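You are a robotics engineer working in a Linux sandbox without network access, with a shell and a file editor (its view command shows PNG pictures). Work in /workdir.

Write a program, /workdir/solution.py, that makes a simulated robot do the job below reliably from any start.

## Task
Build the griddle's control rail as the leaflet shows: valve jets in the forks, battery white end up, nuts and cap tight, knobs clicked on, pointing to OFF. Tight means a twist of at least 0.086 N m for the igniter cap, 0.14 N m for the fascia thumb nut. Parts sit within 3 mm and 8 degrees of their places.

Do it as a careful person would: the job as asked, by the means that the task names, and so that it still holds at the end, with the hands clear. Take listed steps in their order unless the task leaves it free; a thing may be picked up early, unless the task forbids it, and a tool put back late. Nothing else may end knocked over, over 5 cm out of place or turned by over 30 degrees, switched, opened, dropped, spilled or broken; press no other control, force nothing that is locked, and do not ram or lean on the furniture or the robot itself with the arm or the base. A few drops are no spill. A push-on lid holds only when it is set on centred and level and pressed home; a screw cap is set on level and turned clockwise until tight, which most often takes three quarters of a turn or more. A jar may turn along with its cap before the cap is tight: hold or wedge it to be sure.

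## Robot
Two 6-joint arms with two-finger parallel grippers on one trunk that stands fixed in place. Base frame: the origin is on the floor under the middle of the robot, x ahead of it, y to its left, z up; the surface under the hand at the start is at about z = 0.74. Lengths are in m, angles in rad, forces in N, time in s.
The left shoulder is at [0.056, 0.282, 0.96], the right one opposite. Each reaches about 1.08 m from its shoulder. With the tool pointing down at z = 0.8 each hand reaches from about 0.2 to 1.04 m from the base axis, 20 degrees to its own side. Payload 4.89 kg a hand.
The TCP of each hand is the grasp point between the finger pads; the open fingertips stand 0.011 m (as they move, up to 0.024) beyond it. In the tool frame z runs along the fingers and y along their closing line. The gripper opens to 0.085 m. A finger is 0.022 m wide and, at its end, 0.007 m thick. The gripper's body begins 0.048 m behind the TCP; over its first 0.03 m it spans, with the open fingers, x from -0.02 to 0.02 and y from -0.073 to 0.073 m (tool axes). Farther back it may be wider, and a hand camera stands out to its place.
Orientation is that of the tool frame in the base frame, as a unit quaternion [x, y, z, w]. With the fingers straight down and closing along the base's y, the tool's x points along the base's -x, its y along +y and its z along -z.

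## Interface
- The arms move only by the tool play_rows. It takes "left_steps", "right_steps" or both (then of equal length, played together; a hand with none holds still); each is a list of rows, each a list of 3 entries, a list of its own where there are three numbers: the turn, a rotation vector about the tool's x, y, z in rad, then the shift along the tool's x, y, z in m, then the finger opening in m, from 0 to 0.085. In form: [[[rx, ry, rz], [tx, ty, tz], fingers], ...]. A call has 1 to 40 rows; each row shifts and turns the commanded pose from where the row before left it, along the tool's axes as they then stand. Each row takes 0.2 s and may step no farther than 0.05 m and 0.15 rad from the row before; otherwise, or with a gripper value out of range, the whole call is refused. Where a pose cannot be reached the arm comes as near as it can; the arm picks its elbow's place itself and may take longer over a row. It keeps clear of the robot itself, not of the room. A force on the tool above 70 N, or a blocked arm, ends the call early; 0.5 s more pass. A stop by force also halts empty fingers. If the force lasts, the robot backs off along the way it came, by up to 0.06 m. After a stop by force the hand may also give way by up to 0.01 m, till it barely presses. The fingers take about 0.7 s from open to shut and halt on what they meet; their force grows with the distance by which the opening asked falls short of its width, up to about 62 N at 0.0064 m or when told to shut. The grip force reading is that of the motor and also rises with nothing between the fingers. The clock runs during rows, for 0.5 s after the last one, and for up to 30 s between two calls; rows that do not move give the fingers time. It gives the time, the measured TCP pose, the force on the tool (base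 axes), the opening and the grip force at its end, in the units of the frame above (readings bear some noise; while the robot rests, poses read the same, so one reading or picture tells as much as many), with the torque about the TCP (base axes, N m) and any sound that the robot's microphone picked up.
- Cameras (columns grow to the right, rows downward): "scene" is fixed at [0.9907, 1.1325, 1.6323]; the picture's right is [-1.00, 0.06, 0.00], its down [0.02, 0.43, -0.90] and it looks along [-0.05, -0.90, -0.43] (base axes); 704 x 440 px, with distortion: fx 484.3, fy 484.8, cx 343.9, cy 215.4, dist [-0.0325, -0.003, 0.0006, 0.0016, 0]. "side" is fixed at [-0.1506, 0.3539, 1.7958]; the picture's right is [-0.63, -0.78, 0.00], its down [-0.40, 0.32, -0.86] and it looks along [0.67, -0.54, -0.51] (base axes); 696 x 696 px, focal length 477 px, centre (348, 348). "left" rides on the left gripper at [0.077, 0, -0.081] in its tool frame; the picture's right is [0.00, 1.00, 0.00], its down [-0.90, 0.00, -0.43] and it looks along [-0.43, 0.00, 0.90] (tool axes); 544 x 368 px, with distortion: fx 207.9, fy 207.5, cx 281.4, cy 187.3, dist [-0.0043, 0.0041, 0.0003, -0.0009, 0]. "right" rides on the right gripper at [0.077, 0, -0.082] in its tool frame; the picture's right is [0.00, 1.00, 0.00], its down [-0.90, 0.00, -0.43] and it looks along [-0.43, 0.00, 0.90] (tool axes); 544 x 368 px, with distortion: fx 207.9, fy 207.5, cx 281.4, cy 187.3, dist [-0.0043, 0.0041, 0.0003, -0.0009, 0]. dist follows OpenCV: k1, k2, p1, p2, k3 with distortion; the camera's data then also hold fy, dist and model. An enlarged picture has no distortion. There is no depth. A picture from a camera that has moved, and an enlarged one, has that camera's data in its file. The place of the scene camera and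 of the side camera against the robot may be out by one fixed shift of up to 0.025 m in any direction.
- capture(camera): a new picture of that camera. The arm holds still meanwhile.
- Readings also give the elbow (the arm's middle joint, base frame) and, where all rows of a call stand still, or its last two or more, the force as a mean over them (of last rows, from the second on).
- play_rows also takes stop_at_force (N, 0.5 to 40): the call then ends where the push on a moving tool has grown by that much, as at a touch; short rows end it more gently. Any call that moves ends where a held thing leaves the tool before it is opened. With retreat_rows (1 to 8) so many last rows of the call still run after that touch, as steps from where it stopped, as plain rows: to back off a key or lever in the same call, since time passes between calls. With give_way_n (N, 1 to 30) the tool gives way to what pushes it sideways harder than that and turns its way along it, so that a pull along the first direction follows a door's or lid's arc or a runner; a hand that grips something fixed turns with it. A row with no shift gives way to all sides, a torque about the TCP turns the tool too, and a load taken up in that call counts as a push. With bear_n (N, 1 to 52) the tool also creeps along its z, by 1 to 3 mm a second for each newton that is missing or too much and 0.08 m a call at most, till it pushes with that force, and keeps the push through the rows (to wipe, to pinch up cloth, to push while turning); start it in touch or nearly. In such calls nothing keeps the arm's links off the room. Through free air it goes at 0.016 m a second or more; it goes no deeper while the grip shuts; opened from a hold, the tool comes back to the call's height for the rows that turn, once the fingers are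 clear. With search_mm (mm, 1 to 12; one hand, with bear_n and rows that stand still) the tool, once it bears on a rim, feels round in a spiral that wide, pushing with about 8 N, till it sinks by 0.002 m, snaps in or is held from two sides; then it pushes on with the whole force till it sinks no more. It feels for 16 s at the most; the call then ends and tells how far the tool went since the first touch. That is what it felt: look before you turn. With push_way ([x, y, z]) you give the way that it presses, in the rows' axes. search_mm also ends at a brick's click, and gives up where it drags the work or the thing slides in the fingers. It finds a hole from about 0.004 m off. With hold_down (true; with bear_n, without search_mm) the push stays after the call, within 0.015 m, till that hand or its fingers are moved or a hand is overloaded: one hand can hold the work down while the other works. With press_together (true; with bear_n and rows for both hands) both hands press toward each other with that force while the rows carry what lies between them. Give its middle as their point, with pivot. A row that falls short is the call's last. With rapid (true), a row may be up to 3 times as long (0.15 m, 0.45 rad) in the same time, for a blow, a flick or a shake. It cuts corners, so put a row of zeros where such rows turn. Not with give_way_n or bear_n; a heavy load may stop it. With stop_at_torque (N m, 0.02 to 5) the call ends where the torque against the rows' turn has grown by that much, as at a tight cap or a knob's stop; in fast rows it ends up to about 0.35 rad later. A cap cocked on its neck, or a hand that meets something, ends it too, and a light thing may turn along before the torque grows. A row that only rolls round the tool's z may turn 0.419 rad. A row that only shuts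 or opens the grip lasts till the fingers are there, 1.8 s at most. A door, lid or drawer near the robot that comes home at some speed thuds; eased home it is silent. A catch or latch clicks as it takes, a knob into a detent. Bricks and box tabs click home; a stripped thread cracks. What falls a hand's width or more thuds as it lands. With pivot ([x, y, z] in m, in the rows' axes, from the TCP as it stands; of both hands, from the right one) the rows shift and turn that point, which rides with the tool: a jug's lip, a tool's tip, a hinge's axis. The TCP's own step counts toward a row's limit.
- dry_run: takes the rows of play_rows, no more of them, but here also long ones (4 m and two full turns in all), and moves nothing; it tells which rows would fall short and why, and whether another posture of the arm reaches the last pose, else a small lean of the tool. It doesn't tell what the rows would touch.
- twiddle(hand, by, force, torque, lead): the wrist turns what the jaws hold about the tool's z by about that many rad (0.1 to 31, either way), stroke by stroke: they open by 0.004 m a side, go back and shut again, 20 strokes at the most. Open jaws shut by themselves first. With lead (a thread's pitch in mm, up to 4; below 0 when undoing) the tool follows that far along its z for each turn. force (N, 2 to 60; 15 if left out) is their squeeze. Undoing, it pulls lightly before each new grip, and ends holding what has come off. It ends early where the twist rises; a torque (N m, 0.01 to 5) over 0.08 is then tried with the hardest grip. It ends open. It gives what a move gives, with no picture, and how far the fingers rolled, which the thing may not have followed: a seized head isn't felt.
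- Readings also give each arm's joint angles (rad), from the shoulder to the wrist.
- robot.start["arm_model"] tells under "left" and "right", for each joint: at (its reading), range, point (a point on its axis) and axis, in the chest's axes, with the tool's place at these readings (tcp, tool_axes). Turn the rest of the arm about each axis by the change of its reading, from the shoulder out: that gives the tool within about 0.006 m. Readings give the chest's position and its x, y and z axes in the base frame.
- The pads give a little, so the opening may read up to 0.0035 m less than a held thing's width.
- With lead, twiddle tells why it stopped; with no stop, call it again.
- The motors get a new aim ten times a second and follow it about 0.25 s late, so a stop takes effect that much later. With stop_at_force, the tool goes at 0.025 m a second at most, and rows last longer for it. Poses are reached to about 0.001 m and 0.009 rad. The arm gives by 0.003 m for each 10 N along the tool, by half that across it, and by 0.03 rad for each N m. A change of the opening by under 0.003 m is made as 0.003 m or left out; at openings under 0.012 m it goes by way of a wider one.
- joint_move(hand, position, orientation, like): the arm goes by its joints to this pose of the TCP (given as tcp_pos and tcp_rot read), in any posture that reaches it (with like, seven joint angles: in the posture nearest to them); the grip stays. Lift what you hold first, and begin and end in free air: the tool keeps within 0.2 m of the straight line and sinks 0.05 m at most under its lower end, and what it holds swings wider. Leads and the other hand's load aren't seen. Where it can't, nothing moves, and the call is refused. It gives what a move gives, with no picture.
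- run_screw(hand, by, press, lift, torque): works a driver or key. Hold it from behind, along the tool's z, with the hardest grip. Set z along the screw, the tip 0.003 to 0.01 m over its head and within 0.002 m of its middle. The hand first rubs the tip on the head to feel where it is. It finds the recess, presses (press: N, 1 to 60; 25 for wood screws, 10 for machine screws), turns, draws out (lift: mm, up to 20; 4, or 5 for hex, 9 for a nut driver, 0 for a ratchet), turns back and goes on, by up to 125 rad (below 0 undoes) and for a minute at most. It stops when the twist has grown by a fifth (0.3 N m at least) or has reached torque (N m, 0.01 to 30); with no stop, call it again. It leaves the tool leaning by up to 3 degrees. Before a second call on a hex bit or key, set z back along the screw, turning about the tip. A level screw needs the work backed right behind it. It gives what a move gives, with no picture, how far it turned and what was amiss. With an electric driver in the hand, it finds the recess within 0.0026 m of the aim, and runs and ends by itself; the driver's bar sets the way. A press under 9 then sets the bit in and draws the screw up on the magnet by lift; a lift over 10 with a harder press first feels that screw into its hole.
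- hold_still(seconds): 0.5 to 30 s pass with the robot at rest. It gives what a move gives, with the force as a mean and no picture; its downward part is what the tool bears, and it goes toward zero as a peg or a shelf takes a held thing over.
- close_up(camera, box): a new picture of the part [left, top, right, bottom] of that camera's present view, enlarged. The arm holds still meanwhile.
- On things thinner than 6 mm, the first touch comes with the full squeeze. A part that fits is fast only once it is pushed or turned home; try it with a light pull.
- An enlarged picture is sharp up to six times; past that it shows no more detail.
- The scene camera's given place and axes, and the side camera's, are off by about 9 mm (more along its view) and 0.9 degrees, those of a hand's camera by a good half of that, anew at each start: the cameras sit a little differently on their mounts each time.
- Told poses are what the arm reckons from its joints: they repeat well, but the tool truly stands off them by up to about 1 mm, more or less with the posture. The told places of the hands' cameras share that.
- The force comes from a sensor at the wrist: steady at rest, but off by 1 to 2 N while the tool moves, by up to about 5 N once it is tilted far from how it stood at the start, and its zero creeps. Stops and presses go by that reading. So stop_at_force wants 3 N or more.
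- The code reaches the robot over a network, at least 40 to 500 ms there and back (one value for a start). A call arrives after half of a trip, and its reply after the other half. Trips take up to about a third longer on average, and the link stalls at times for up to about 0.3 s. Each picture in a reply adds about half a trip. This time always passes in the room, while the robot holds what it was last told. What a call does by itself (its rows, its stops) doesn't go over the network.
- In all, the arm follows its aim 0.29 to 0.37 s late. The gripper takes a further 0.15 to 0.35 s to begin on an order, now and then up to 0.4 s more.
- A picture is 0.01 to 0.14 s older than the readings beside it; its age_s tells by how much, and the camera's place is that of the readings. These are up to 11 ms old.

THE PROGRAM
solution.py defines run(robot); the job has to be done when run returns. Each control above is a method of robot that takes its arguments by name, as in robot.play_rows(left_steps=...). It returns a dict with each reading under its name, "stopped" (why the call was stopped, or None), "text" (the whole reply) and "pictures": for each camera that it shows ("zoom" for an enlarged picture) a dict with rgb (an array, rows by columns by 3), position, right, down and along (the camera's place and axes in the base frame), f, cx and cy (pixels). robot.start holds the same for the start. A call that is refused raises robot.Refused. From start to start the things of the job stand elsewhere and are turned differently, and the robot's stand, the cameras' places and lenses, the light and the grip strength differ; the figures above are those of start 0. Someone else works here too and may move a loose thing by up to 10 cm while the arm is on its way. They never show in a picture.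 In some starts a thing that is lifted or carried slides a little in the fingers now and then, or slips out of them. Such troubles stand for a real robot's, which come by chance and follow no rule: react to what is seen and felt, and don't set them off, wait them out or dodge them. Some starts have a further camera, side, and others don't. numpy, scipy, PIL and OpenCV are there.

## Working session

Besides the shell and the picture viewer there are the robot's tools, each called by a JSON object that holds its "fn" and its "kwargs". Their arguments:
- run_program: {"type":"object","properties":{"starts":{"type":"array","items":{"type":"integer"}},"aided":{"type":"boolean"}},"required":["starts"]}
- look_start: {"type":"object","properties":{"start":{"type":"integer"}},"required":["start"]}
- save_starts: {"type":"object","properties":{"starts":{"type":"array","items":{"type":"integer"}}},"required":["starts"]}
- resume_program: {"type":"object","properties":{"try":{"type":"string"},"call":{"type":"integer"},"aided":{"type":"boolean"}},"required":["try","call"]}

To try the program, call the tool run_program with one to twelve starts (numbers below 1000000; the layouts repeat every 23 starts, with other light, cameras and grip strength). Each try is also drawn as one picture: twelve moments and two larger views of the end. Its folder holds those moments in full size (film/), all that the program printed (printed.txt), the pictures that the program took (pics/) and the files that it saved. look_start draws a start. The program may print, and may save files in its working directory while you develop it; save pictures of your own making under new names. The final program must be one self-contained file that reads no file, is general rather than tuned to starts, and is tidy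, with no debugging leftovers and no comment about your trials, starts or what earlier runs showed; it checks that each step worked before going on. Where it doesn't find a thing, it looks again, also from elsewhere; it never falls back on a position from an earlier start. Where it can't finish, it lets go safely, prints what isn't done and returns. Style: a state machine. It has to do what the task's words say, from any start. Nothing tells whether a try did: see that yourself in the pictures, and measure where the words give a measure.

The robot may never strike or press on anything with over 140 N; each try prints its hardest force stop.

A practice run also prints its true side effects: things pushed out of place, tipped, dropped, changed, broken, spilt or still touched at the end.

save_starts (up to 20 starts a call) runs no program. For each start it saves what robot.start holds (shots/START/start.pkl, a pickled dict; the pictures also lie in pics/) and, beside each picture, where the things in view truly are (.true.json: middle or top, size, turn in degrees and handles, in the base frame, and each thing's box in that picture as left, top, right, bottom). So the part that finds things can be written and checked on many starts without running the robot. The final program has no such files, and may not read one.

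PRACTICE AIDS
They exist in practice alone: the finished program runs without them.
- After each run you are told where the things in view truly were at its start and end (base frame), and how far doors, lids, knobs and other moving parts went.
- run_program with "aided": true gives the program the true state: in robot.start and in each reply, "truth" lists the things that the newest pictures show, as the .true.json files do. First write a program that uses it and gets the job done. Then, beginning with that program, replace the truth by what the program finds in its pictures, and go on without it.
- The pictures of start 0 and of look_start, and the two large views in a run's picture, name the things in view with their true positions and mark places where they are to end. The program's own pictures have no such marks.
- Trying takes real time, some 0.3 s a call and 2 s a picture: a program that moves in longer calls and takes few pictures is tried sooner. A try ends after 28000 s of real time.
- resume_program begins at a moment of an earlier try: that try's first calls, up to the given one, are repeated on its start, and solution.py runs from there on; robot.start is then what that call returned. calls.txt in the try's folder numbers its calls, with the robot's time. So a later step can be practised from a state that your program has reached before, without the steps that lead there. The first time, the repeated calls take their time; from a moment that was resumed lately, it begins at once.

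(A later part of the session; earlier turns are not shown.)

```bash
cd /workdir/dev; ls; cat mc.py; tail -n 30 /tmp/mc0.txt /tmp/mc1.txt; ls /tmp/mc | head -50; ps aux | grep mc.py | head
```

```text
_a.py
_b.py
_c.py
_d.py
_e.py
_f.py
_g.py
_h.py
_i.py
_j.py
_k.py
_l.py
_m.py
_n.py
_o.py
_p.py
_q.py
_r.py
_s.py
_t.py
_u.py
_v.py
_w.py
_x.py
_y.py
_z.py
allcases.pk
allset.py
base0.py
bench.py
build.sh
dimfit.py
ed.py
exp
lg.sh
lib.py
lint.py
mc.py
models0.py
mont.py
nutb.py
nutbench.py
nutcases.pk
nutset.py
nuttrue.pk
pool.pk
sh.py
src
src_026
src_028
src_037
src_038
src_039
"""planner Monte Carlo: the next part lands at a random place"""
from lib import *
import glob,os,sys
rng=np.random.default_rng(int(sys.argv[1])); T=float(sys.argv[2]); t0=time.time()
states=[p for p in sorted(glob.glob('/workdir/runs/03[789]*/state*.pk')) if not p.endswith('state14.pk')]
def rest_pose(kind):
    n=kind.name; u=rng.random()
    if n=='valve': R=np.eye(3) if u<0.15 else turn(Y,-np.pi/2) if u<0.3 else turn(X,rng.choice([-1,1])*np.pi/2)
    else: R=np.eye(3) if u<0.3 else turn(Y,np.pi) if u<0.45 and n!='battery' else turn(Y,kind.lying)@turn(Z,rng.uniform(0.9,5.4) if n=='knob' else rng.integers(4)*np.pi/2)
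    return turn(Z,rng.uniform(0,6.28))@R
def load(p):
    d=pickle.load(open(p,'rb')); st=pickle.load(open(os.path.dirname(p)+'/start.pk','rb'))
    class R: start=st
    crew=Crew(R); b=crew.bench=Bench.__new__(Bench); b.board,b.rail,b.table_span=d['board'],d['rail'],d['span']; b.shunned=[]
    b.loose=[Part(KINDS[n],f) for n,f in d['loose']]; b.fitted=[Part(KINDS[n],f) for n,f in d['fitted']]
    return crew,b
def solve(crew,b,kind):
    out=[]
    for _ in range(8):
        try: m=plan_step(crew,kind)
        except Setback as e: return False,out
        b.loose.remove(m.part)
        if m.final: return True,out
        b.loose.append(Part(m.part.kind,righted(m.part.kind.shape,m.target))); out.append(m.part.kind.name)
    return False,out
if __name__=='__main__':
  while time.time()-t0<T:
    p=states[rng.integers(len(states))]; crew,b=load(p)
    kind=next((k for k in KINDS.values() if b.open_seats(k)),None)
    mine=[q for q in b.loose if q.kind is kind]
    if kind is None or kind.name=='fascia' or not mine: continue
    part=mine[rng.integers(len(mine))]; seat=b.open_seats(kind)[rng.integers(len(b.open_seats(kind)))]
    b.loose=[q for q in b.loose if q.kind is not kind]
    for _ in range(50):
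        c=part.centre+rng.random()*(seat[:3,3]-part.centre)+rng.normal(0,0.035,3); R=rest_pose(kind)
        f=pose(R,c-R@kind.shape.centre); f=shifted(f,(0.75-kind.shape.lowest(f))*Z)
        pts=carry(f,kind.shape.corners); g=b.ground(pts)
        if np.ptp(g)>0 or not b.on_table(pts).all(): continue
        f=shifted(f,(g[0]-kind.shape.lowest(f))*Z)
        if Room(b).off_things(kind.shape,f,0.002)>0.0005 and not any(s.contains(carry(inverse(fr),carry(f,kind.shape.face_points[::5]))).any() for s,fr in b.bodies()): break
    else: continue
    q=Part(kind,f)
    if not kind.period: q.frame=q.frame@pose(turn(Z,np.arctan2(q.frame[2,1],q.frame[2,0])))
    b.loose.append(q); t=time.time(); frame=q.frame.copy()
    ok,out=solve(crew,b,kind)
    loc=carry(inverse(b.rail),carry(frame,kind.shape.centre))*1000
    print('ok ' if ok else 'BAD',kind.name,'cover' if b.cover else 'bare',loc[:2].round(),f'tilt {np.degrees(q.tilt):.0f} yaw {np.degrees(np.arctan2(frame[1,2],frame[0,2])):.0f} railx {b.rail[0,3]:.2f}',out,f'{time.time()-t:.0f}s',p[14:],flush=True)
    if not ok: pickle.dump((p,kind.name,frame),open(f'/tmp/mc/bad_{sys.argv[1]}_{int(time.time())}.pk','wb'))
==> /tmp/mc0.txt <==
ok  valve bare [-26. 295.] tilt 0 yaw 0 railx 0.80 [] 0s 037_start120/state1.pk
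ok  valve bare [ 28. 234.] tilt 90 yaw -153 railx 0.80 ['valve', 'valve'] 3s 039_start175/state2.pk
ok  valve bare [ 83. 257.] tilt 90 yaw 117 railx 0.79 ['valve'] 0s 037_start119/state4.pk
ok  knob cover [-73.  17.] tilt 0 yaw 0 railx 0.84 ['knob'] 1s 039_start162/state13.pk
ok  knob cover [-87. -56.] tilt 0 yaw 0 railx 0.80 [] 0s 038_start145/state11.pk
ok  battery cover [-124.  -26.] tilt 90 yaw 53 railx 0.80 ['battery'] 1s 037_start125/state8.pk
ok  valve bare [ 43. -31.] tilt 90 yaw -109 railx 0.84 ['valve', 'valve'] 4s 038_start160/state2.pk
ok  nut cover [-107.  -51.] tilt 0 yaw 0 railx 0.80 [] 0s 038_start141/state7.pk
BAD battery cover [ 25. -40.] tilt 90 yaw 35 railx 0.79 [] 13s 039_start169/state8.pk
ok  valve bare [-41. -60.] tilt 90 yaw -47 railx 0.85 ['valve', 'valve', 'valve'] 9s 039_start183/state4.pk
ok  valve bare [ 38. 242.] tilt 0 yaw 0 railx 0.85 [] 0s 038_start137/state1.pk
ok  valve bare [ 61. 139.] tilt 90 yaw -154 railx 0.79 ['valve', 'valve'] 3s 037_start115/state2.pk
ok  nut cover [-105.  -64.] tilt 90 yaw 11 railx 0.79 ['nut', 'nut'] 5s 037_start125/state6.pk
ok  cap cover [-57. -77.] tilt 180 yaw -60 railx 0.79 ['cap', 'cap'] 6s 039_start161/state9.pk
BAD knob cover [-38. -94.] tilt 111 yaw -78 railx 0.80 [] 39s 038_start145/state11.pk
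ok  cap cover [-174.  -70.] tilt 180 yaw -123 railx 0.79 ['cap', 'cap'] 2s 039_start164/state9.pk
ok  knob cover [  12. -356.] tilt 0 yaw 0 railx 0.79 [] 0s 039_start169/state12.pk
ok  valve bare [-85. -97.] tilt 0 yaw 0 railx 0.85 [] 0s 038_start137/state4.pk
ok  valve bare [-102.  -64.] tilt 90 yaw 161 railx 0.84 ['valve'] 0s 037_start135/state3.pk
ok  battery cover [ -56. -102.] tilt 90 yaw 1 railx 0.85 ['battery', 'battery'] 3s 039_start183/state8.pk
ok  battery cover [-89. -34.] tilt 90 yaw -87 railx 0.79 ['battery', 'battery'] 3s 039_start171/state8.pk
ok  cap cover [-97.  -4.] tilt 180 yaw -150 railx 0.79 ['cap', 'cap'] 6s 038_start141/state9.pk
ok  knob cover [  18. -230.] tilt 111 yaw 86 railx 0.79 ['knob', 'knob'] 19s 038_start150/state13.pk
ok  valve bare [-58. -40.] tilt 90 yaw -140 railx 0.79 ['valve'] 0s 039_start169/state4.pk
ok  nut cover [-38. 120.] tilt 90 yaw 112 railx 0.80 ['nut', 'nut'] 34s 038_start141/state6.pk
ok  knob cover [ -26. -330.] tilt 111 yaw 168 railx 0.79 ['knob'] 0s 037_start115/state10.pk
ok  knob cover [ -48. -280.] tilt 0 yaw 0 railx 0.79 [] 0s 039_start161/state10.pk
ok  cap cover [-49. -40.] tilt 90 yaw 143 railx 0.79 ['cap'] 0s 037_start125/state9.pk
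ok  knob cover [-102. -241.] tilt 0 yaw 0 railx 0.84 [] 0s 039_start180/state12.pk
ok  valve bare [ -1. 258.] tilt 90 yaw 123 railx 0.80 ['valve'] 0s 039_start178/state2.pk

==> /tmp/mc1.txt <==
ok  valve bare [ 55. 275.] tilt 90 yaw -163 railx 0.79 ['valve'] 0s 037_start125/state3.pk
ok  knob cover [-92. -99.] tilt 111 yaw -50 railx 0.84 ['knob', 'knob'] 10s 037_start116/state13.pk
ok  nut cover [ -65. -187.] tilt 90 yaw 67 railx 0.85 ['nut', 'nut'] 13s 037_start130/state6.pk
ok  knob cover [  33. -295.] tilt 0 yaw 0 railx 0.84 [] 0s 039_start162/state10.pk
BAD nut cover [  -2. -144.] tilt 0 yaw 0 railx 0.79 [] 80s 039_start169/state6.pk
ok  valve bare [ 80. 144.] tilt 90 yaw -27 railx 0.79 ['valve', 'valve'] 1s 039_start167/state2.pk
ok  knob cover [-131. -327.] tilt 111 yaw -59 railx 0.80 ['knob'] 0s 038_start117/state11.pk
ok  nut cover [-118.  105.] tilt 0 yaw 0 railx 0.79 [] 0s 039_start167/state6.pk
BAD nut cover [-18. 215.] tilt 0 yaw 0 railx 0.84 [] 53s 037_start116/state6.pk
ok  nut cover [ -60. -144.] tilt 90 yaw -42 railx 0.80 ['nut', 'nut'] 8s 038_start143/state7.pk
ok  nut cover [-134.   10.] tilt 90 yaw -50 railx 0.79 ['nut', 'nut'] 11s 039_start164/state6.pk
ok  valve bare [  9. 316.] tilt 90 yaw -102 railx 0.80 ['valve', 'valve'] 2s 039_start175/state2.pk
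ok  nut cover [  89. -197.] tilt 0 yaw 0 railx 0.85 [] 0s 037_start130/state7.pk
ok  valve bare [113. 293.] tilt 90 yaw 126 railx 0.79 ['valve'] 0s 039_start171/state3.pk
ok  nut cover [-134.   47.] tilt 90 yaw 91 railx 0.80 ['nut'] 3s 038_start141/state7.pk
ok  valve bare [-69. 116.] tilt 90 yaw -120 railx 0.80 ['valve'] 0s 038_start117/state1.pk
BAD battery cover [-5. 47.] tilt 90 yaw -97 railx 0.80 [] 21s 037_start115/state8.pk
ok  knob cover [ 120. -310.] tilt 111 yaw -141 railx 0.85 ['knob'] 0s 039_start183/state11.pk
ok  knob cover [  45. -234.] tilt 111 yaw 73 railx 0.79 ['knob', 'knob'] 10s 037_start121/state12.pk
ok  valve bare [-32. 317.] tilt 90 yaw -136 railx 0.79 ['valve'] 0s 038_start150/state3.pk
ok  valve bare [-58.  93.] tilt 90 yaw 90 railx 0.85 ['valve'] 0s 037_start130/state2.pk
ok  knob cover [ -93. -442.] tilt 111 yaw -76 railx 0.79 ['knob'] 0s 038_start150/state11.pk
ok  valve bare [ 80. 292.] tilt 90 yaw -119 railx 0.84 ['valve', 'valve'] 2s 038_start160/state3.pk
ok  valve bare [50. 14.] tilt 90 yaw -131 railx 0.84 ['valve', 'valve', 'valve'] 13s 039_start162/state1.pk
ok  valve bare [ 56. 311.] tilt 90 yaw 85 railx 0.79 ['valve'] 0s 038_start150/state4.pk
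ok  valve bare [-98. -53.] tilt 90 yaw 98 railx 0.85 ['valve'] 0s 039_start183/state4.pk
ok  valve bare [-86. 131.] tilt 90 yaw 30 railx 0.79 ['valve', 'valve'] 1s 038_start150/state1.pk
ok  knob cover [  68. -234.] tilt 111 yaw -53 railx 0.85 ['knob', 'knob'] 2s 037_start134/state13.pk
ok  knob cover [ -38. -223.] tilt 0 yaw 0 railx 0.80 ['knob'] 1s 038_start143/state12.pk
ok  valve bare [-121.  251.] tilt 90 yaw 54 railx 0.84 ['valve'] 0s 038_start160/state1.pk
bad_0_1798515650.pk
bad_0_1798515744.pk
bad_0_1798515798.pk
bad_0_1798515820.pk
bad_0_1798515873.pk
bad_0_1798515924.pk
bad_0_1798515989.pk
bad_0_1798516012.pk
bad_0_1798516073.pk
bad_1_1798515594.pk
bad_1_1798515664.pk
bad_1_1798515852.pk
bad_1_1798516003.pk
bad_1_1798516057.pk
bad_1_1798516103.pk
agent    15333  0.0  0.0   4320  2588 ?        S    03:49   0:00 grep mc.py
```

```bash
cd /workdir/dev; wc -l src/*; cat src/70_plan.py
```

```text
    97 src/00_head.py
   104 src/10_kin.py
    38 src/15_materials.py
   183 src/20_shapes.py
   153 src/25_parts.py
   101 src/30_camera.py
   152 src/40_fit.py
   160 src/45_rail.py
   108 src/48_bench.py
   346 src/50_search.py
   179 src/55_grips.py
   160 src/60_arm.py
   179 src/65_crew.py
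   204 src/70_plan.py
   154 src/75_handle.py
   146 src/77_haul.py
   229 src/80_assemble.py
   202 src/90_job.py
  2895 total


# --------------------------------------------------------------------------
# Planning how a part gets from where it lies to its place
# --------------------------------------------------------------------------

MARGINS = (4 * MM, 2.5 * MM, 1.2 * MM)
STEEPEST = np.radians(62)
HOVER, EASY_REACH = 22 * MM, 0.89


@dataclass
class Move:
    """One pick and one put: to the part's place, or to a spot from which that is easier."""
    arm: Arm
    part: Part
    grip: Grip
    target: np.ndarray
    margin: float
    final: bool


def lean_of(tool):
    return angle_between(tool[:3, 2], -Z)


def strain(arm, tool):
    """How awkward a pose is: leaning, the wrist rolled far, the camera turned away from the robot."""
    return lean_of(tool) + 0.1 * abs(arm.kinematics.roll(tool)) + 0.1 * tool[0, 0]


class Planner:
    """Plans the next move of one part. With another part given, it only gets out of that one's way."""

    def __init__(self, crew, part, in_way_of=None, ignored=()):
        self.crew, self.part, self.kind, self.in_way_of = crew, part, part.kind, in_way_of
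        self.room = Room(crew.bench, without=[part, *ignored])
        self.seats = crew.bench.open_seats(part.kind)

    @functools.cache
    def put(self, arm, seat, grip):
        """The easiest of a seat's equal poses at which the arm can put the part with that grip, or None."""
        targets = [self.seats[seat] @ pose(turn(Z, angle)) for angle in spins(self.kind)]
        targets = [target for target in targets if arm.kinematics.reaches(
            target @ grip.tool, shifted(target @ grip.tool, (self.kind.entry + HOVER) * Z))]
        for target in sorted(targets, key=lambda target: strain(arm, target @ grip.tool)):
            if self.room.admits(arm, shifted(target @ grip.tool, self.kind.drop * Z), grip.width, MARGINS[-1]):
                return target
        return None

    def placers(self):
        """The arms that can put the part in a seat."""
        return [arm for arm in self.crew.arms if any(self.put(arm, seat, grip) is not None
                for seat in range(len(self.seats)) for grip in fitting_grips(self.kind))]

    def remoteness(self, point):
        return min((np.linalg.norm((point - arm.kinematics.base)[:2]) for arm in self.placers), default=0)

    def direct(self, frame, margin):
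        """The move from that pose straight to a seat, or None."""
        side = frame[1, 3]
        takes = {arm: sorted((grip for grip in fitting_grips(self.kind) if lean_of(frame @ grip.tool) < STEEPEST
                              and arm.kinematics.reaches(frame @ grip.tool)),
                             key=lambda grip: strain(arm, frame @ grip.tool) - 100 * grip.bearing)
                 for arm in self.placers}
        admitted = functools.cache(lambda arm, grip: self.room.admits(arm, frame @ grip.tool, grip.width, margin))
        for seat in sorted(range(len(self.seats)), key=lambda seat: -abs(self.seats[seat][1, 3] - side)):
            for arm in sorted(takes, key=lambda arm: -arm.side * (side + self.seats[seat][1, 3])):
                for grip in takes[arm]:
                    if self.put(arm, seat, grip) is not None and admitted(arm, grip):
                        return Move(arm, self.part, grip, self.put(arm, seat, grip), margin, True)
        return None

    def rest(self, grip, tilt):
        """The pose in which the held part is set down at a tilt, before any turn about the vertical."""
        across = grip.tool[:3, 1]
        side = np.cross(across, Z)
        side *= -1 if side @ grip.tool[:3, 2] > 0 else 1
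        up = np.sin(tilt) * side + np.cos(tilt) * Z
        rest = pose(np.array([np.cross(across, up), across, up]) if tilt else None)
        return shifted(rest, -self.kind.shape.lowest(rest) * Z)

    def firm_grips(self, arm, frame, margin, tilt):
        """Grips that the arm can take at that pose, with the rest that each leads to; the best first, one of a sort."""
        grips, tools = all_grips(self.kind)
        ways = tools[:, :3, 2]
        now = np.arccos(np.clip(-ways @ frame[2, :3], -1, 1))
        then = np.arccos(np.clip(np.hypot(ways[:, 0], ways[:, 1]) * np.sin(tilt) - ways[:, 2] * np.cos(tilt), -1, 1))
        askew = np.abs(tools[:, :3, 1] @ frame[2, :3])
        usable = (np.maximum(now, then) < STEEPEST) & (askew < 0.5)
        costs = (np.maximum(now, then) + 0.2 * (now + then) + (askew > 0.3)
                 - 60 * np.minimum([grip.bearing for grip in grips], 0.012))
        sorts = set()
        for index in np.flatnonzero(usable)[np.argsort(costs[usable], kind="stable")]:
            grip = grips[index]
            sort = tuple(np.round(grip.tool[:3, ::2], 1).ravel())
            if sort not in sorts and self.room.admits(arm, frame @ grip.tool, grip.width, margin):
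                rest = self.rest(grip, tilt)
                lacking = 2 * MM - gripper_shape(grip.width).lowest(rest @ grip.tool)
                if lacking < (3 * MM if self.kind.name == "nut" else 0):
                    sorts.add(sort)
                    yield grip, shifted(rest, max(lacking, 0) * Z)

    def set_downs(self, arm, grip, rest):
        """Poses on free spots at which the held part can be set down, a few to a spot and turned well apart."""
        held = self.part.frame @ grip.tool
        rest = shifted(rest, -carry(rest, self.kind.shape.centre) * [1, 1, 0])
        for spot in self.spots:
            frames = {yaw: pose(turn(Z, yaw), spot) @ rest for yaw in np.arange(0, 6.28, np.pi / 6)}
            costs = {yaw: strain(arm, frame @ grip.tool) + 0.1 * np.linalg.norm(turn_between(held, frame @ grip.tool))
                     for yaw, frame in frames.items() if arm.kinematics.reaches(frame @ grip.tool)}
            taken = []
            for yaw in sorted(costs, key=costs.get):
                if (all(abs(wrap(yaw - other)) > 1.4 for other in taken)
                        and self.room.holds(self.kind.shape, frames[yaw])
                        and self.room.admits(arm, frames[yaw] @ grip.tool, grip.width, MARGINS[0])):
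                    taken.append(yaw)
                    yield frames[yaw]

    def spots(self):
        """Free spots, well apart; first the roomy ones on the board that are in easy reach on the way to a seat."""
        spots, free = self.room.spots()
        radius = self.kind.shape.radius
        usable = (free > 0.4 * radius + 0.012) & (self.in_way_of.distances(spots) > 0.1 if self.in_way_of else True)
        spots, cramped = spots[usable], np.maximum(radius + 0.02 - free[usable], 0)
        costs = (np.linalg.norm(spots - self.part.centre, axis=1)
                 + np.min([np.linalg.norm(spots - seat[:3, 3], axis=1) for seat in self.seats], axis=0)
                 + 25 * cramped + 0.1 * ~self.crew.bench.on_board(spots, -0.035)
                 + [self.remoteness(spot) > EASY_REACH for spot in spots])
        chosen = []
        for spot in spots[np.argsort(costs)]:
            if all(np.linalg.norm(spot - other) > 0.024 for other in chosen):
                chosen.append(spot)
        return chosen

    def staged(self, margin, tilt, wanted, tries):
        """The move to a spot at which the part, let go at that tilt, comes to rest in a way that is wanted."""
        for arm in sorted(self.crew.arms, key=lambda arm: -arm.side * self.part.centre[1]):
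            for grip, rest in itertools.islice(self.firm_grips(arm, self.part.frame, margin, tilt), 4):
                for target in itertools.islice(self.set_downs(arm, grip, rest), tries):
                    if wanted(righted(self.kind.shape, target)):
                        return Move(arm, self.part, grip, target, margin, False)
        return None

    def can_stand_up(self, frame):
        """Whether the part, if it lay at about that pose, could be stood up in one move."""
        return all(any(next(self.firm_grips(arm, shifted(frame, offset), MARGINS[0], tilt), None)
                       for tilt in self.kind.standing for arm in self.crew.arms)
                   for offset in (0.008 * (X + Y), -0.008 * (X + Y)))

    def rescued(self, margin):
        """The move that takes the part, just as it lies, to a spot with more room round it."""
        shape, frame = self.part.body
        takes = ((arm, grip) for grip in makeshift_grips(self.part) for arm in self.crew.arms
                 if self.room.admits(arm, frame @ grip.tool, grip.width, margin))
        for arm, grip in itertools.islice(takes, 4):
            lowest = min(shape.lowest(frame), gripper_shape(grip.width).lowest(frame @ grip.tool) - 2 * MM)
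            for target in itertools.islice(self.set_downs(arm, grip, shifted(frame, -lowest * Z)), 100):
                if gap(target, frame) > 0.04 and self.room.off_things(shape, target, 0.045) >= 0.045:
                    return Move(arm, self.part, grip, target, margin, False)
        return None

    def options(self):
        """Moves, or None where there is no such move, from the best sort to the worst."""
        part = self.part
        if not self.in_way_of:
            yield from (self.direct(part.frame, margin) for margin in MARGINS)
        if self.kind.name == "fascia":
            yield plan_haul(self)
            return
        ways = list(itertools.product(MARGINS, self.kind.standing))
        yield from (self.staged(*way, lambda frame: self.direct(frame, MARGINS[0]), 18) for way in ways)
        if part.tilt > 0.1 or self.in_way_of:
            yield from (self.staged(*way, lambda frame: True, 1) for way in ways)
        if part.tilt > 1.2:
            yield from (self.staged(margin, self.kind.lying, self.can_stand_up, 16) for margin in MARGINS)
        yield from (self.rescued(margin) for margin in MARGINS)

    def next_move(self):
        return next(filter(None, self.options()), None)


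def plan_step(crew, kind):
    """The next move for any loose part of a kind; where all are hemmed in, one that takes a neighbour away."""
    bench = crew.bench
    parts = sorted((part for part in bench.loose if part.kind is kind), key=lambda part: (part.tilt > 0.1, -part.score))
    for part in parts:
        if move := Planner(crew, part).next_move():
            return move
    for part in parts:
        distances = {other: part.distances(other.centre[None])[0] for other in bench.loose
                     if other is not part and other.kind.name != "fascia"}
        near = sorted((other for other in distances if distances[other] < (0.2 if kind.name == "fascia" else 0.08)),
                      key=distances.get)
        for count, other in enumerate(near, 1):
            if Planner(crew, part, ignored=near[:count]).next_move():
                if move := Planner(crew, other, in_way_of=part).next_move():
                    return move
    bench.shunned.clear()
    bench.loose = [other for other in bench.loose
                   if all(part.distances(other.centre[None])[0] > 0.04 for part in parts)]
    raise Setback(f"there is no way to take a {kind.name}" if parts else f"no loose {kind.name} is known")
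```

```bash
cd /workdir/dev; kill 15301 15303; grep BAD /tmp/mc0.txt /tmp/mc1.txt; grep -c ok /tmp/mc0.txt /tmp/mc1.txt; cat src/55_grips.py; cat src/25_parts.py
```

```text
/tmp/mc0.txt:BAD knob cover [35. 72.] tilt 111 yaw 115 railx 0.84 [] 26s 037_start116/state11.pk
/tmp/mc0.txt:BAD nut cover [-19. 129.] tilt 0 yaw 0 railx 0.84 [] 87s 039_start162/state6.pk
/tmp/mc0.txt:BAD nut cover [ -77. -128.] tilt 180 yaw 86 railx 0.84 ['nut', 'nut', 'nut', 'nut', 'nut', 'nut', 'nut', 'nut'] 43s 037_start135/state6.pk
/tmp/mc0.txt:BAD battery cover [21. 51.] tilt 90 yaw 56 railx 0.80 [] 20s 038_start145/state8.pk
/tmp/mc0.txt:BAD nut cover [-204.  -59.] tilt 180 yaw -131 railx 0.79 ['nut', 'nut', 'nut', 'nut', 'nut', 'nut', 'nut', 'nut'] 42s 038_start150/state7.pk
/tmp/mc0.txt:BAD nut cover [  37. -116.] tilt 90 yaw -32 railx 0.79 [] 30s 037_start121/state6.pk
/tmp/mc0.txt:BAD nut cover [-79. -82.] tilt 180 yaw -32 railx 0.80 ['nut', 'nut', 'nut', 'nut', 'nut', 'nut', 'nut', 'nut'] 40s 039_start167/state7.pk
/tmp/mc0.txt:BAD battery cover [ 25. -40.] tilt 90 yaw 35 railx 0.79 [] 13s 039_start169/state8.pk
/tmp/mc0.txt:BAD knob cover [-38. -94.] tilt 111 yaw -78 railx 0.80 [] 39s 038_start145/state11.pk
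/tmp/mc1.txt:BAD knob cover [  63. -155.] tilt 111 yaw 103 railx 0.85 [] 20s 038_start137/state10.pk
/tmp/mc1.txt:BAD nut cover [ -61. -193.] tilt 180 yaw 108 railx 0.84 ['nut', 'nut', 'nut', 'nut', 'nut', 'nut', 'nut', 'nut'] 33s 037_start135/state6.pk
/tmp/mc1.txt:BAD knob cover [-32.  -6.] tilt 0 yaw 0 railx 0.85 [] 166s 038_start137/state13.pk
/tmp/mc1.txt:BAD nut cover [  -2. -144.] tilt 0 yaw 0 railx 0.79 [] 80s 039_start169/state6.pk
/tmp/mc1.txt:BAD nut cover [-18. 215.] tilt 0 yaw 0 railx 0.84 [] 53s 037_start116/state6.pk
/tmp/mc1.txt:BAD battery cover [-5. 47.] tilt 90 yaw -97 railx 0.80 [] 21s 037_start115/state8.pk
/tmp/mc0.txt:82
/tmp/mc1.txt:70


# --------------------------------------------------------------------------
# Grips, and the room they need
# --------------------------------------------------------------------------

PAD_HALF_WIDTH, PAD_LENGTH, PALM_DEPTH = 11 * MM, 38 * MM, 66 * MM
STANDOFF, LEAST_BEARING = 65 * MM, 4.5 * MM
KNUCKLE = Shape(Solid(0.068 * sphere_points(40), "other", False), spacing=20)


@dataclass(frozen=True, eq=False)
class Grip:
    """The tool's pose in a part's frame, the width held, and the length over which the pads bear."""
    tool: np.ndarray
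    width: float
    bearing: float

    def spun(self, angle):
        return Grip(pose(turn(Z, angle)) @ self.tool, self.width, self.bearing)


def grip_at(shape, rotation, tips):
    """The grip with the tool so turned and the fingertips on both sides of a point, or None if it would not hold."""
    x, y, z = ((shape.face_points - tips) @ rotation).T
    between = (np.abs(x) < PAD_HALF_WIDTH + MM) & (z < MM)
    if not between.any() or z.min() < -PALM_DEPTH:
        return None
    edges = y[between].min(), y[between].max()
    on_pad = (np.abs(x) < PAD_HALF_WIDTH - 1.5 * MM) & (z < -1.5 * MM) & (z > -PAD_LENGTH)
    facing = shape.face_normals @ rotation[:, 1]
    contacts = [np.column_stack([x, z])[on_pad & (np.abs(y - edge) < 0.35 * MM) & (side * facing > 0.96)]
                for side, edge in zip((-1, 1), edges)]
    if (any(len(contact) < 3 or contact[:, 1].min() > -2.5 * MM for contact in contacts)
            or np.linalg.norm(contacts[0].mean(axis=0) - contacts[1].mean(axis=0)) > 3 * MM):
        return None
    width = edges[1] - edges[0]
    origin = tips + rotation @ [0, np.mean(edges), -fingertip(width)]
    return Grip(pose(rotation, origin), width, min(np.linalg.norm(np.ptp(c, axis=0)) for c in contacts))


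def grip_on(shape, azimuth, tilt, height, bite, aside=0.0):
    """The grip across a part's axis whose fingertips reach by bite past the axis at that height, or None."""
    rotation = turn(Z, azimuth) @ TOOL_DOWN @ turn(Y, tilt)
    return grip_at(shape, rotation, height * Z + rotation @ [-aside, 0, bite])


def spins(kind):
    """The turns about its axis under which a part stays the same."""
    return np.arange(0, 2 * np.pi - 0.01, kind.period or np.pi / 12)


@functools.cache
def fitting_grips(kind):
    """The grips from above with which a part can be put in its place."""
    grips = [grip_on(kind.shape, azimuth, lean, height * MM + PAD_HALF_WIDTH * abs(np.sin(lean)), 0)
             for height, azimuth, lean in itertools.product(kind.fingertips, kind.azimuths, kind.leans)]
    return [grip.spun(angle) for grip in grips for angle in spins(kind)]


@functools.cache
def all_grips(kind):
    """Grips from every side, for turning a part over or bringing it nearer, and their poses as one array."""
    top = kind.shape.corners[:, 2].max()
    grips = []
    for azimuth in np.arange(0, kind.period - 0.01, np.pi / 12) if kind.period else [0.0]:
        for tilt in np.radians(np.arange(-180, 180, 15)):
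            for height, bite, aside in itertools.product((0.3, 0.5, 0.7), (0.5, 3.5, 7, 12), (-5.5, 0, 5.5)):
                grip = grip_on(kind.shape, azimuth, tilt, height * top, bite * MM, aside * MM)
                if grip and grip.bearing > LEAST_BEARING:
                    grips.append(grip)
    grips = fitting_grips(kind) + [grip.spun(angle) for grip in grips for angle in spins(kind)]
    return grips, np.array([grip.tool for grip in grips])


def makeshift_grips(part):
    """Grips on any two opposite faces of a part as it lies, the most upright first."""
    shape, down = part.kind.shape, -part.frame[2, :3]
    walls = np.flatnonzero(np.abs(shape.face_normals @ down) < 0.5)
    for lean, index in itertools.product(np.radians((0, 15, -15, 30, -30, 45, -45)), walls[::len(walls) // 400 + 1]):
        across = shape.face_normals[index]
        along = turn(across, lean) @ unit(down - across * (down @ across))
        grip = grip_at(shape, np.column_stack([np.cross(across, along), across, along]),
                       shape.face_points[index] + 3 * MM * along)
        if grip and grip.bearing > LEAST_BEARING:
            yield grip


class Room:
    """The free space over the bench. The leaflet leans back from just behind the board."""

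    LEAFLET_FOOT, LEAFLET_SLOPE, LEAFLET_HEIGHT = 0.205, 0.45, 0.27

    def __init__(self, bench, without=()):
        self.bench = bench
        self.screens = [(shape, inverse(frame)) for shape, frame in bench.bodies(without) if shape in (RAIL, FASCIA)]
        self.points = np.vstack([carry(frame, np.vstack([shape.face_points, shape.edge_points]))
                                 for shape, frame in bench.bodies(without)])
        self.points = self.points[np.argsort(self.points[:, 2])]

    def above_ground(self, points):
        """The least distance of points from the table, the board and the leaflet."""
        x, y, z = self.bench.local(points).T
        leaflet = np.maximum.reduce([self.LEAFLET_FOOT + self.LEAFLET_SLOPE * (z + BOARD_HEIGHT) - x,
                                     z - self.LEAFLET_HEIGHT, np.abs(y) - 0.32])
        return float(min(np.min(points[:, 2] - self.bench.ground(points, 3.5 * MM)), leaflet.min()))

    def off_things(self, shape, frame, enough):
        """The distance of a shape from the things on the bench, up to what is enough."""
        corners = carry(frame, shape.corners)
        near = self.points[np.searchsorted(self.points[:, 2], corners[:, 2].min() - enough):]
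        near = near[(near[:, 1] > corners[:, 1].min() - enough) & (near[:, 1] < corners[:, 1].max() + enough)]
        local = carry(inverse(frame), near)
        low, high = shape.corners.min(axis=0) - enough, shape.corners.max(axis=0) + enough
        return float(shape.depths(local[np.all((local > low) & (local < high), axis=1)]).min(initial=enough))

    def spares_wrist(self, arm, tool):
        return all(self.above_ground(knuckle[None]) > KNUCKLE.radius
                   and self.off_things(KNUCKLE, pose(None, knuckle), MM) >= MM
                   for knuckle in arm.kinematics.knuckles(tool))

    def clears(self, shape, frame, margin):
        return (self.above_ground(carry(frame, shape.corners)) > margin
                and self.off_things(shape, frame, margin) >= margin)

    def shows(self, arm, tool, point):
        """Whether the rail and the fascia leave the hand's camera a clear view of a point."""
        eye = carry(tool, arm.camera.mount[:3, 3])
        points = ball(point + 0.02 * unit(eye - point), 0.008)
        return all(shape.hides(carry(back, points), carry(back, eye)).mean() < 0.2 for shape, back in self.screens)

    def holds(self, shape, frame):
        """Whether a part can be set down at a pose."""
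        return self.bench.clearance(shape, frame) > -MM and self.off_things(shape, frame, 0.01) >= 0.01

    def admits(self, arm, tool, width, margin):
        """Whether the gripper can come to a pose, see and close on something of that width there, and lift it."""
        shut, opened = gripper_shape(width), gripper_shape(opening_for(width, margin))
        standoff, lifted, tips = backed(tool, STANDOFF), shifted(tool, 0.03 * Z), carry(tool, fingertip(width) * Z)
        way_in = [shifted(standoff, 0.06 * Z), shifted(standoff, 0.03 * Z), standoff, blend(standoff, tool, 0.5)]
        return (not self.bench.shuns(tool)
                and all(self.above_ground(carry(backed(tool, distance * MM), shut.corners)) > 1.2 * MM
                        for distance in (0, 4, 8, 14))
                and self.above_ground(carry(tool, opened.corners[opened.corners[:, 2] < 0])) > 3 * MM + margin
                and arm.kinematics.reaches(tool, standoff, lifted)
                and self.spares_wrist(arm, tool) and self.off_things(opened, tool, margin) >= margin
                and all(self.clears(shut, shifted(tool, height * Z), MM) for height in (0, 0.03, 0.06))
                and all(self.clears(opened, frame, margin) for frame in way_in)
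                and self.shows(arm, standoff, tips) and self.shows(arm, lifted, tips + 0.03 * Z))

    def takes_shut(self, arm, tool, margin):
        """Whether the gripper, shut and empty, keeps clear of the things and off the ground at a pose."""
        shut = gripper_shape(0)
        return (arm.kinematics.reaches(tool) and self.above_ground(carry(tool, shut.corners)) > 0.5 * MM
                and self.above_ground(carry(tool, shut.corners[shut.corners[:, 2] < 0])) > margin
                and self.off_things(shut, tool, margin) >= margin and self.spares_wrist(arm, tool))

    def passes(self, arm, tool, margin):
        """Whether the hand, with what it holds, keeps clear of everything at a pose."""
        return (arm.kinematics.reaches(tool) and self.spares_wrist(arm, tool)
                and all(self.clears(*body, margin) for body in arm.bodies(tool)))

    def spots(self):
        """Places on the table or the board, no farther off than the rail, and how far round each is free and level."""
        bench = self.bench
        points = Grid(bench.board, (-0.2, 0.02), (-0.6, 0.52), 0.0125).points.reshape(-1, 3)
        points = points[bench.on_table(points, -0.055)]
        points[:, 2] = bench.ground(points)
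        level = sum(4 * MM * (bench.on_board(points, -reach) == bench.on_board(points, reach))
                    for reach in np.arange(4, 61, 4) * MM)
        return points, np.minimum(level, cKDTree(self.points[::3, :2]).query(points[:, :2])[0])


def opening_for(width, margin):
    return min(width + 2 * (margin + 1.5 * MM), WIDE_OPEN)


def backed(tool, distance):
    return shifted(tool, -distance * tool[:3, 2])


# --------------------------------------------------------------------------
# The parts. Each frame has its origin under the part's middle; on the finished rail all frames are
# parallel, with x toward the forks and y toward the gas inlet.
# --------------------------------------------------------------------------

SOCKETS = (145, 80, -80, -145)
POSTS = (195, -195)
BOARD_HEIGHT = 12 * MM
WIDE_OPEN = 85 * MM
BOARD_SPAN, NAME_PLATE = ((-150, 180), (-420, 420)), ((-149, -130), (316, 420))
BAR_SPAN, FASCIA_SPAN = ((-16, 16), (-210, 210)), ((-29, 29), (-215, 215))
BAR_TOP, FASCIA_END, FASCIA_TOP, FASCIA_UNDERSIDE, DIAL_PITCH = 39 * MM, 215 * MM, 10.8 * MM, 9.3 * MM, 65 * MM


def rail_pieces():
    pieces = [block("black", *BAR_SPAN, (15, 39), 1.0),
              block("steel", (-16, 16), (-16, 16), (39, 51)),
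              lathe("brass", (210, 11), (220, 11), at=(0, 0, 27), axis=Y, sides=6, outlined=False),
              lathe("brass", (220, 7), (236, 7), at=(0, 0, 27), axis=Y, sides=12, outlined=False)]
    for side in (-1, 1):
        pieces += [stroke((13.8 * side, -13, 51), (13.8 * side, 13, 51)),
                   stroke((-13, 13.8 * side, 51), (13, 13.8 * side, 51)),
                   block("steel", (-50, 50), (170 * side - 14.7, 170 * side + 14.7), (0, 3))]
    for y in SOCKETS:
        pieces += [lathe("brass", (39, 11.9), (51, 11.9), at=(0, y, 0)), rim(6.6, (0, y, 50)), rim(7.7, (0, y, 51)),
                   block("steel", (24.3, 31.7), (y + 5.7, y + 8.7), (39, 61.3)),
                   block("steel", (24.3, 31.7), (y - 8.7, y - 5.7), (39, 61.3)),
                   block("steel", (16, 32), (y - 9, y + 9), (36, 39), outlined=False)]
    for y in POSTS:
        pieces += [lathe("steel", (39, 8), (75, 8), at=(0, y, 0)),
                   lathe("steel", (75, 2.8), (91.2, 2.8), (92, 2.0), at=(0, y, 0), sides=12)]
    return pieces


def fascia_pieces():
    pieces = [block("sage", *FASCIA_SPAN, (0, 10.8)), rim(11.4, (0, 0, 10.8))]
    for y in SOCKETS:
        pieces += [rim(5.5, (0, y, 10.8)), rim(28, (0, y, 10.8))]
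    return pieces + [rim(3.5, (0, y, 10.8)) for y in POSTS]


RAIL = Shape(*rail_pieces(), spacing=2)
FASCIA = Shape(*fascia_pieces(), spacing=3, most_per_edge=28,
               hollow=Shape(block("other", (-27, 27), (-216, 216), (-1, 9)), spacing=20))
MAT = Shape(block("mat", *(np.array(BOARD_SPAN) + (2, -2)), (-0.4, 0)), spacing=12)
VALVE = Shape(lathe("brass", (0, 5.5), (0.8, 6.3), (11, 6.3)),
              block("brass", (-10.9, 10.9), (-10.9, 10.9), (11, 33), 1.8),
              lathe("brass", (33, 4), (60.3, 4), (61.3, 3), sides=16),
              lathe("brass", (11, 4.4), (32, 4.4), at=(0, 0, 17), axis=X, sides=16),
              lathe("brass", (32.6, 4.8), (40.8, 4.8), at=(0, 0, 17), axis=X, sides=16))
BARREL = Shape(block("black", (-13, 13), (-13, 13), (0, 12)),
               lathe("black", (12, 13.5), (33.2, 13.5), (34, 12.7)),
               lathe("black", (34, 10.5), (52.2, 10.5), (52.9, 9.8)), rim(8.4, (0, 0, 52.9)))
BATTERY = Shape(lathe("green", (0, 6.95), (35, 6.95)), lathe("white", (35, 6.95), (47.9, 6.95), (48.4, 6.45)),
                lathe("steel", (48.4, 2.5), (50, 2.5), sides=12))
CAP = Shape(lathe("black", (0, 14.6), (21.8, 14.6), (22.7, 13.8)),
            lathe("red", (22.7, 11.1), (24.5, 11.1), (27.5, 8.1)), rim(11.3, (0, 0, 0), -Z))
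NUT = Shape(lathe("steel", (0, 5.9), (4, 5.9)), lathe("steel", (4, 10.75), (13.5, 10.75)),
            rim(3.25, (0, 0, 13.5)), rim(3.5, (0, 0, 0), -Z))
KNOB = Shape(lathe("brown", (0, 17.9), (4.8, 17.9), (6.5, 16.1)),
             lathe("brown", (6.5, 12.1), (23.2, 12.1), (25.2, 10.1)),
             block("brown", (9, 19.2), (-4.4, 4.4), (6, 23.3), 1.3),
             block("white", (0, 11.5), (-1.6, 1.6), (25.2, 25.7)),
             block("white", (12, 18), (-1.6, 1.6), (23.3, 23.8)), rim(4.6, (0, 0, 0), -Z))
STANDS = Shape(*[lathe("beech", (0, 14.4), (12, 14.4), at=(x, y, 0), sides=16)
                 for x, y in itertools.product((-70, 30), (280, 355))],
               lathe("beech", (0, 14.9), (14, 14.9), at=(-105, 70, 0), sides=16), spacing=3)


@dataclass(frozen=True, eq=False)
class Kind:
    name: str
    shape: Shape
    places: tuple      # the (y, z) of each one on the finished rail
    period: float      # the turn about its axis that leaves it the same, or zero if any turn does
    telltales: tuple   # the materials that give it away in a picture
    fingertips: tuple  # how far down it the fingers may reach to put it in its place
    azimuths: tuple    # and from which sides
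    entry: float       # how far above its place it first meets its counterpart
    drop: float = 0.0  # how far above its place it is let go
    leans: tuple = (0,)  # how far the tool may lean against its axis
    standing: tuple = (0,)  # the tilts at which it may be let go to end up standing
    lying: float = np.pi / 2  # its tilt when it lies on its side


KINDS = {kind.name: kind for kind in (
    Kind("barrel", BARREL, ((0, 39),), np.pi / 2, ("black",), (16,), (0, np.pi / 6, np.pi / 3), 12 * MM),
    Kind("valve", VALVE, tuple((y, 40) for y in SOCKETS), 2 * np.pi, ("brass",), (14,), (0, np.pi), 11 * MM),
    Kind("fascia", FASCIA, ((0, 66),), 2 * np.pi, (), (1.6,), (np.pi / 2, -np.pi / 2), 35 * MM,
         leans=(0, 0.2, -0.2)),
    Kind("nut", NUT, tuple((y, 77) for y in POSTS), 0.0, ("steel", "white"), (3.5,), (0,), 15 * MM),
    Kind("battery", BATTERY, ((0, 52),), 0.0, ("green", "white"), (36,), (0,), 40 * MM, 7 * MM),
    Kind("cap", CAP, ((0, 82),), 0.0, ("black", "red"), (6, 13.7), (0,), 14 * MM),
    Kind("knob", KNOB, tuple((y, 81) for y in SOCKETS), 2 * np.pi, ("brown",), (9, 13.7),
         tuple(side + turned for turned in (np.pi / 16, -np.pi / 16) for side in (0, np.pi)), 21 * MM,
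         standing=(0, 0.3, 0.55), lying=np.radians(111)))}


@dataclass(eq=False)
class Part:
    kind: Kind
    frame: np.ndarray
    score: float = 0.0

    @property
    def body(self):
        return self.kind.shape, self.frame

    @property
    def centre(self):
        return carry(self.frame, self.kind.shape.centre)

    @property
    def tilt(self):
        return angle_between(self.frame[:3, 2], Z)

    def distances(self, points):
        return self.kind.shape.depths(carry(inverse(self.frame), points))


def fingertip(opening):
    """How far the fingertips stand beyond the TCP."""
    return np.sqrt(0.0575 ** 2 - (opening / 2 - 0.0055) ** 2) - 0.0332


def link(width, *corners):
    """A flat link of the gripper from its (y, z) outline."""
    return Solid(np.array([(x, y, z) for x in (-width, width) for y, z in corners]) * MM, "black", False)


@functools.cache
def _gripper(opening, fingers_only):
    pad, tip = opening / 2, fingertip(opening * MM) / MM
    knee = 55.2 + 6.9 * opening / 85, -63.5 - 23.8 * opening / 85
    pieces = [block("black", (-31, 31), (-38, 38), (-95, -65), 8, False),
              lathe("black", (-240, 52), (-80, 52), sides=12, outlined=False),
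              Solid(np.array([(x, y, z) for x, z in ((56, -87), (97, -68), (108, -92), (66, -112), (35, -125))
                              for y in (-45, 45)]) * MM, "other", False)]
    for side in (-1, 1):
        outlines = [(11, (pad, tip), (pad + 7.3, tip), (pad + 8.5, tip - 38), (pad, tip - 38)),
                    (13.5, (pad + 5, tip - 20), (pad + 12, tip - 22), (pad + 31, tip - 48), (pad + 28, tip - 57),
                     (pad + 2, tip - 48)),
                    (19.5, (pad + 2, tip - 42), (pad + 12, tip - 40), (20, -80), (8, -76)),
                    (9, (pad + 21, tip - 52), (pad + 30, tip - 46), (knee[0] + 7, knee[1]), (knee[0], knee[1] - 7),
                     (30, -90))]
        pieces += [link(width, *[(side * y, z) for y, z in corners]) for width, *corners in outlines]
    return Shape(*pieces[3 * fingers_only:], spacing=5)


def gripper_shape(opening, fingers_only=False):
    return _gripper(round(opening / MM), fingers_only)
```

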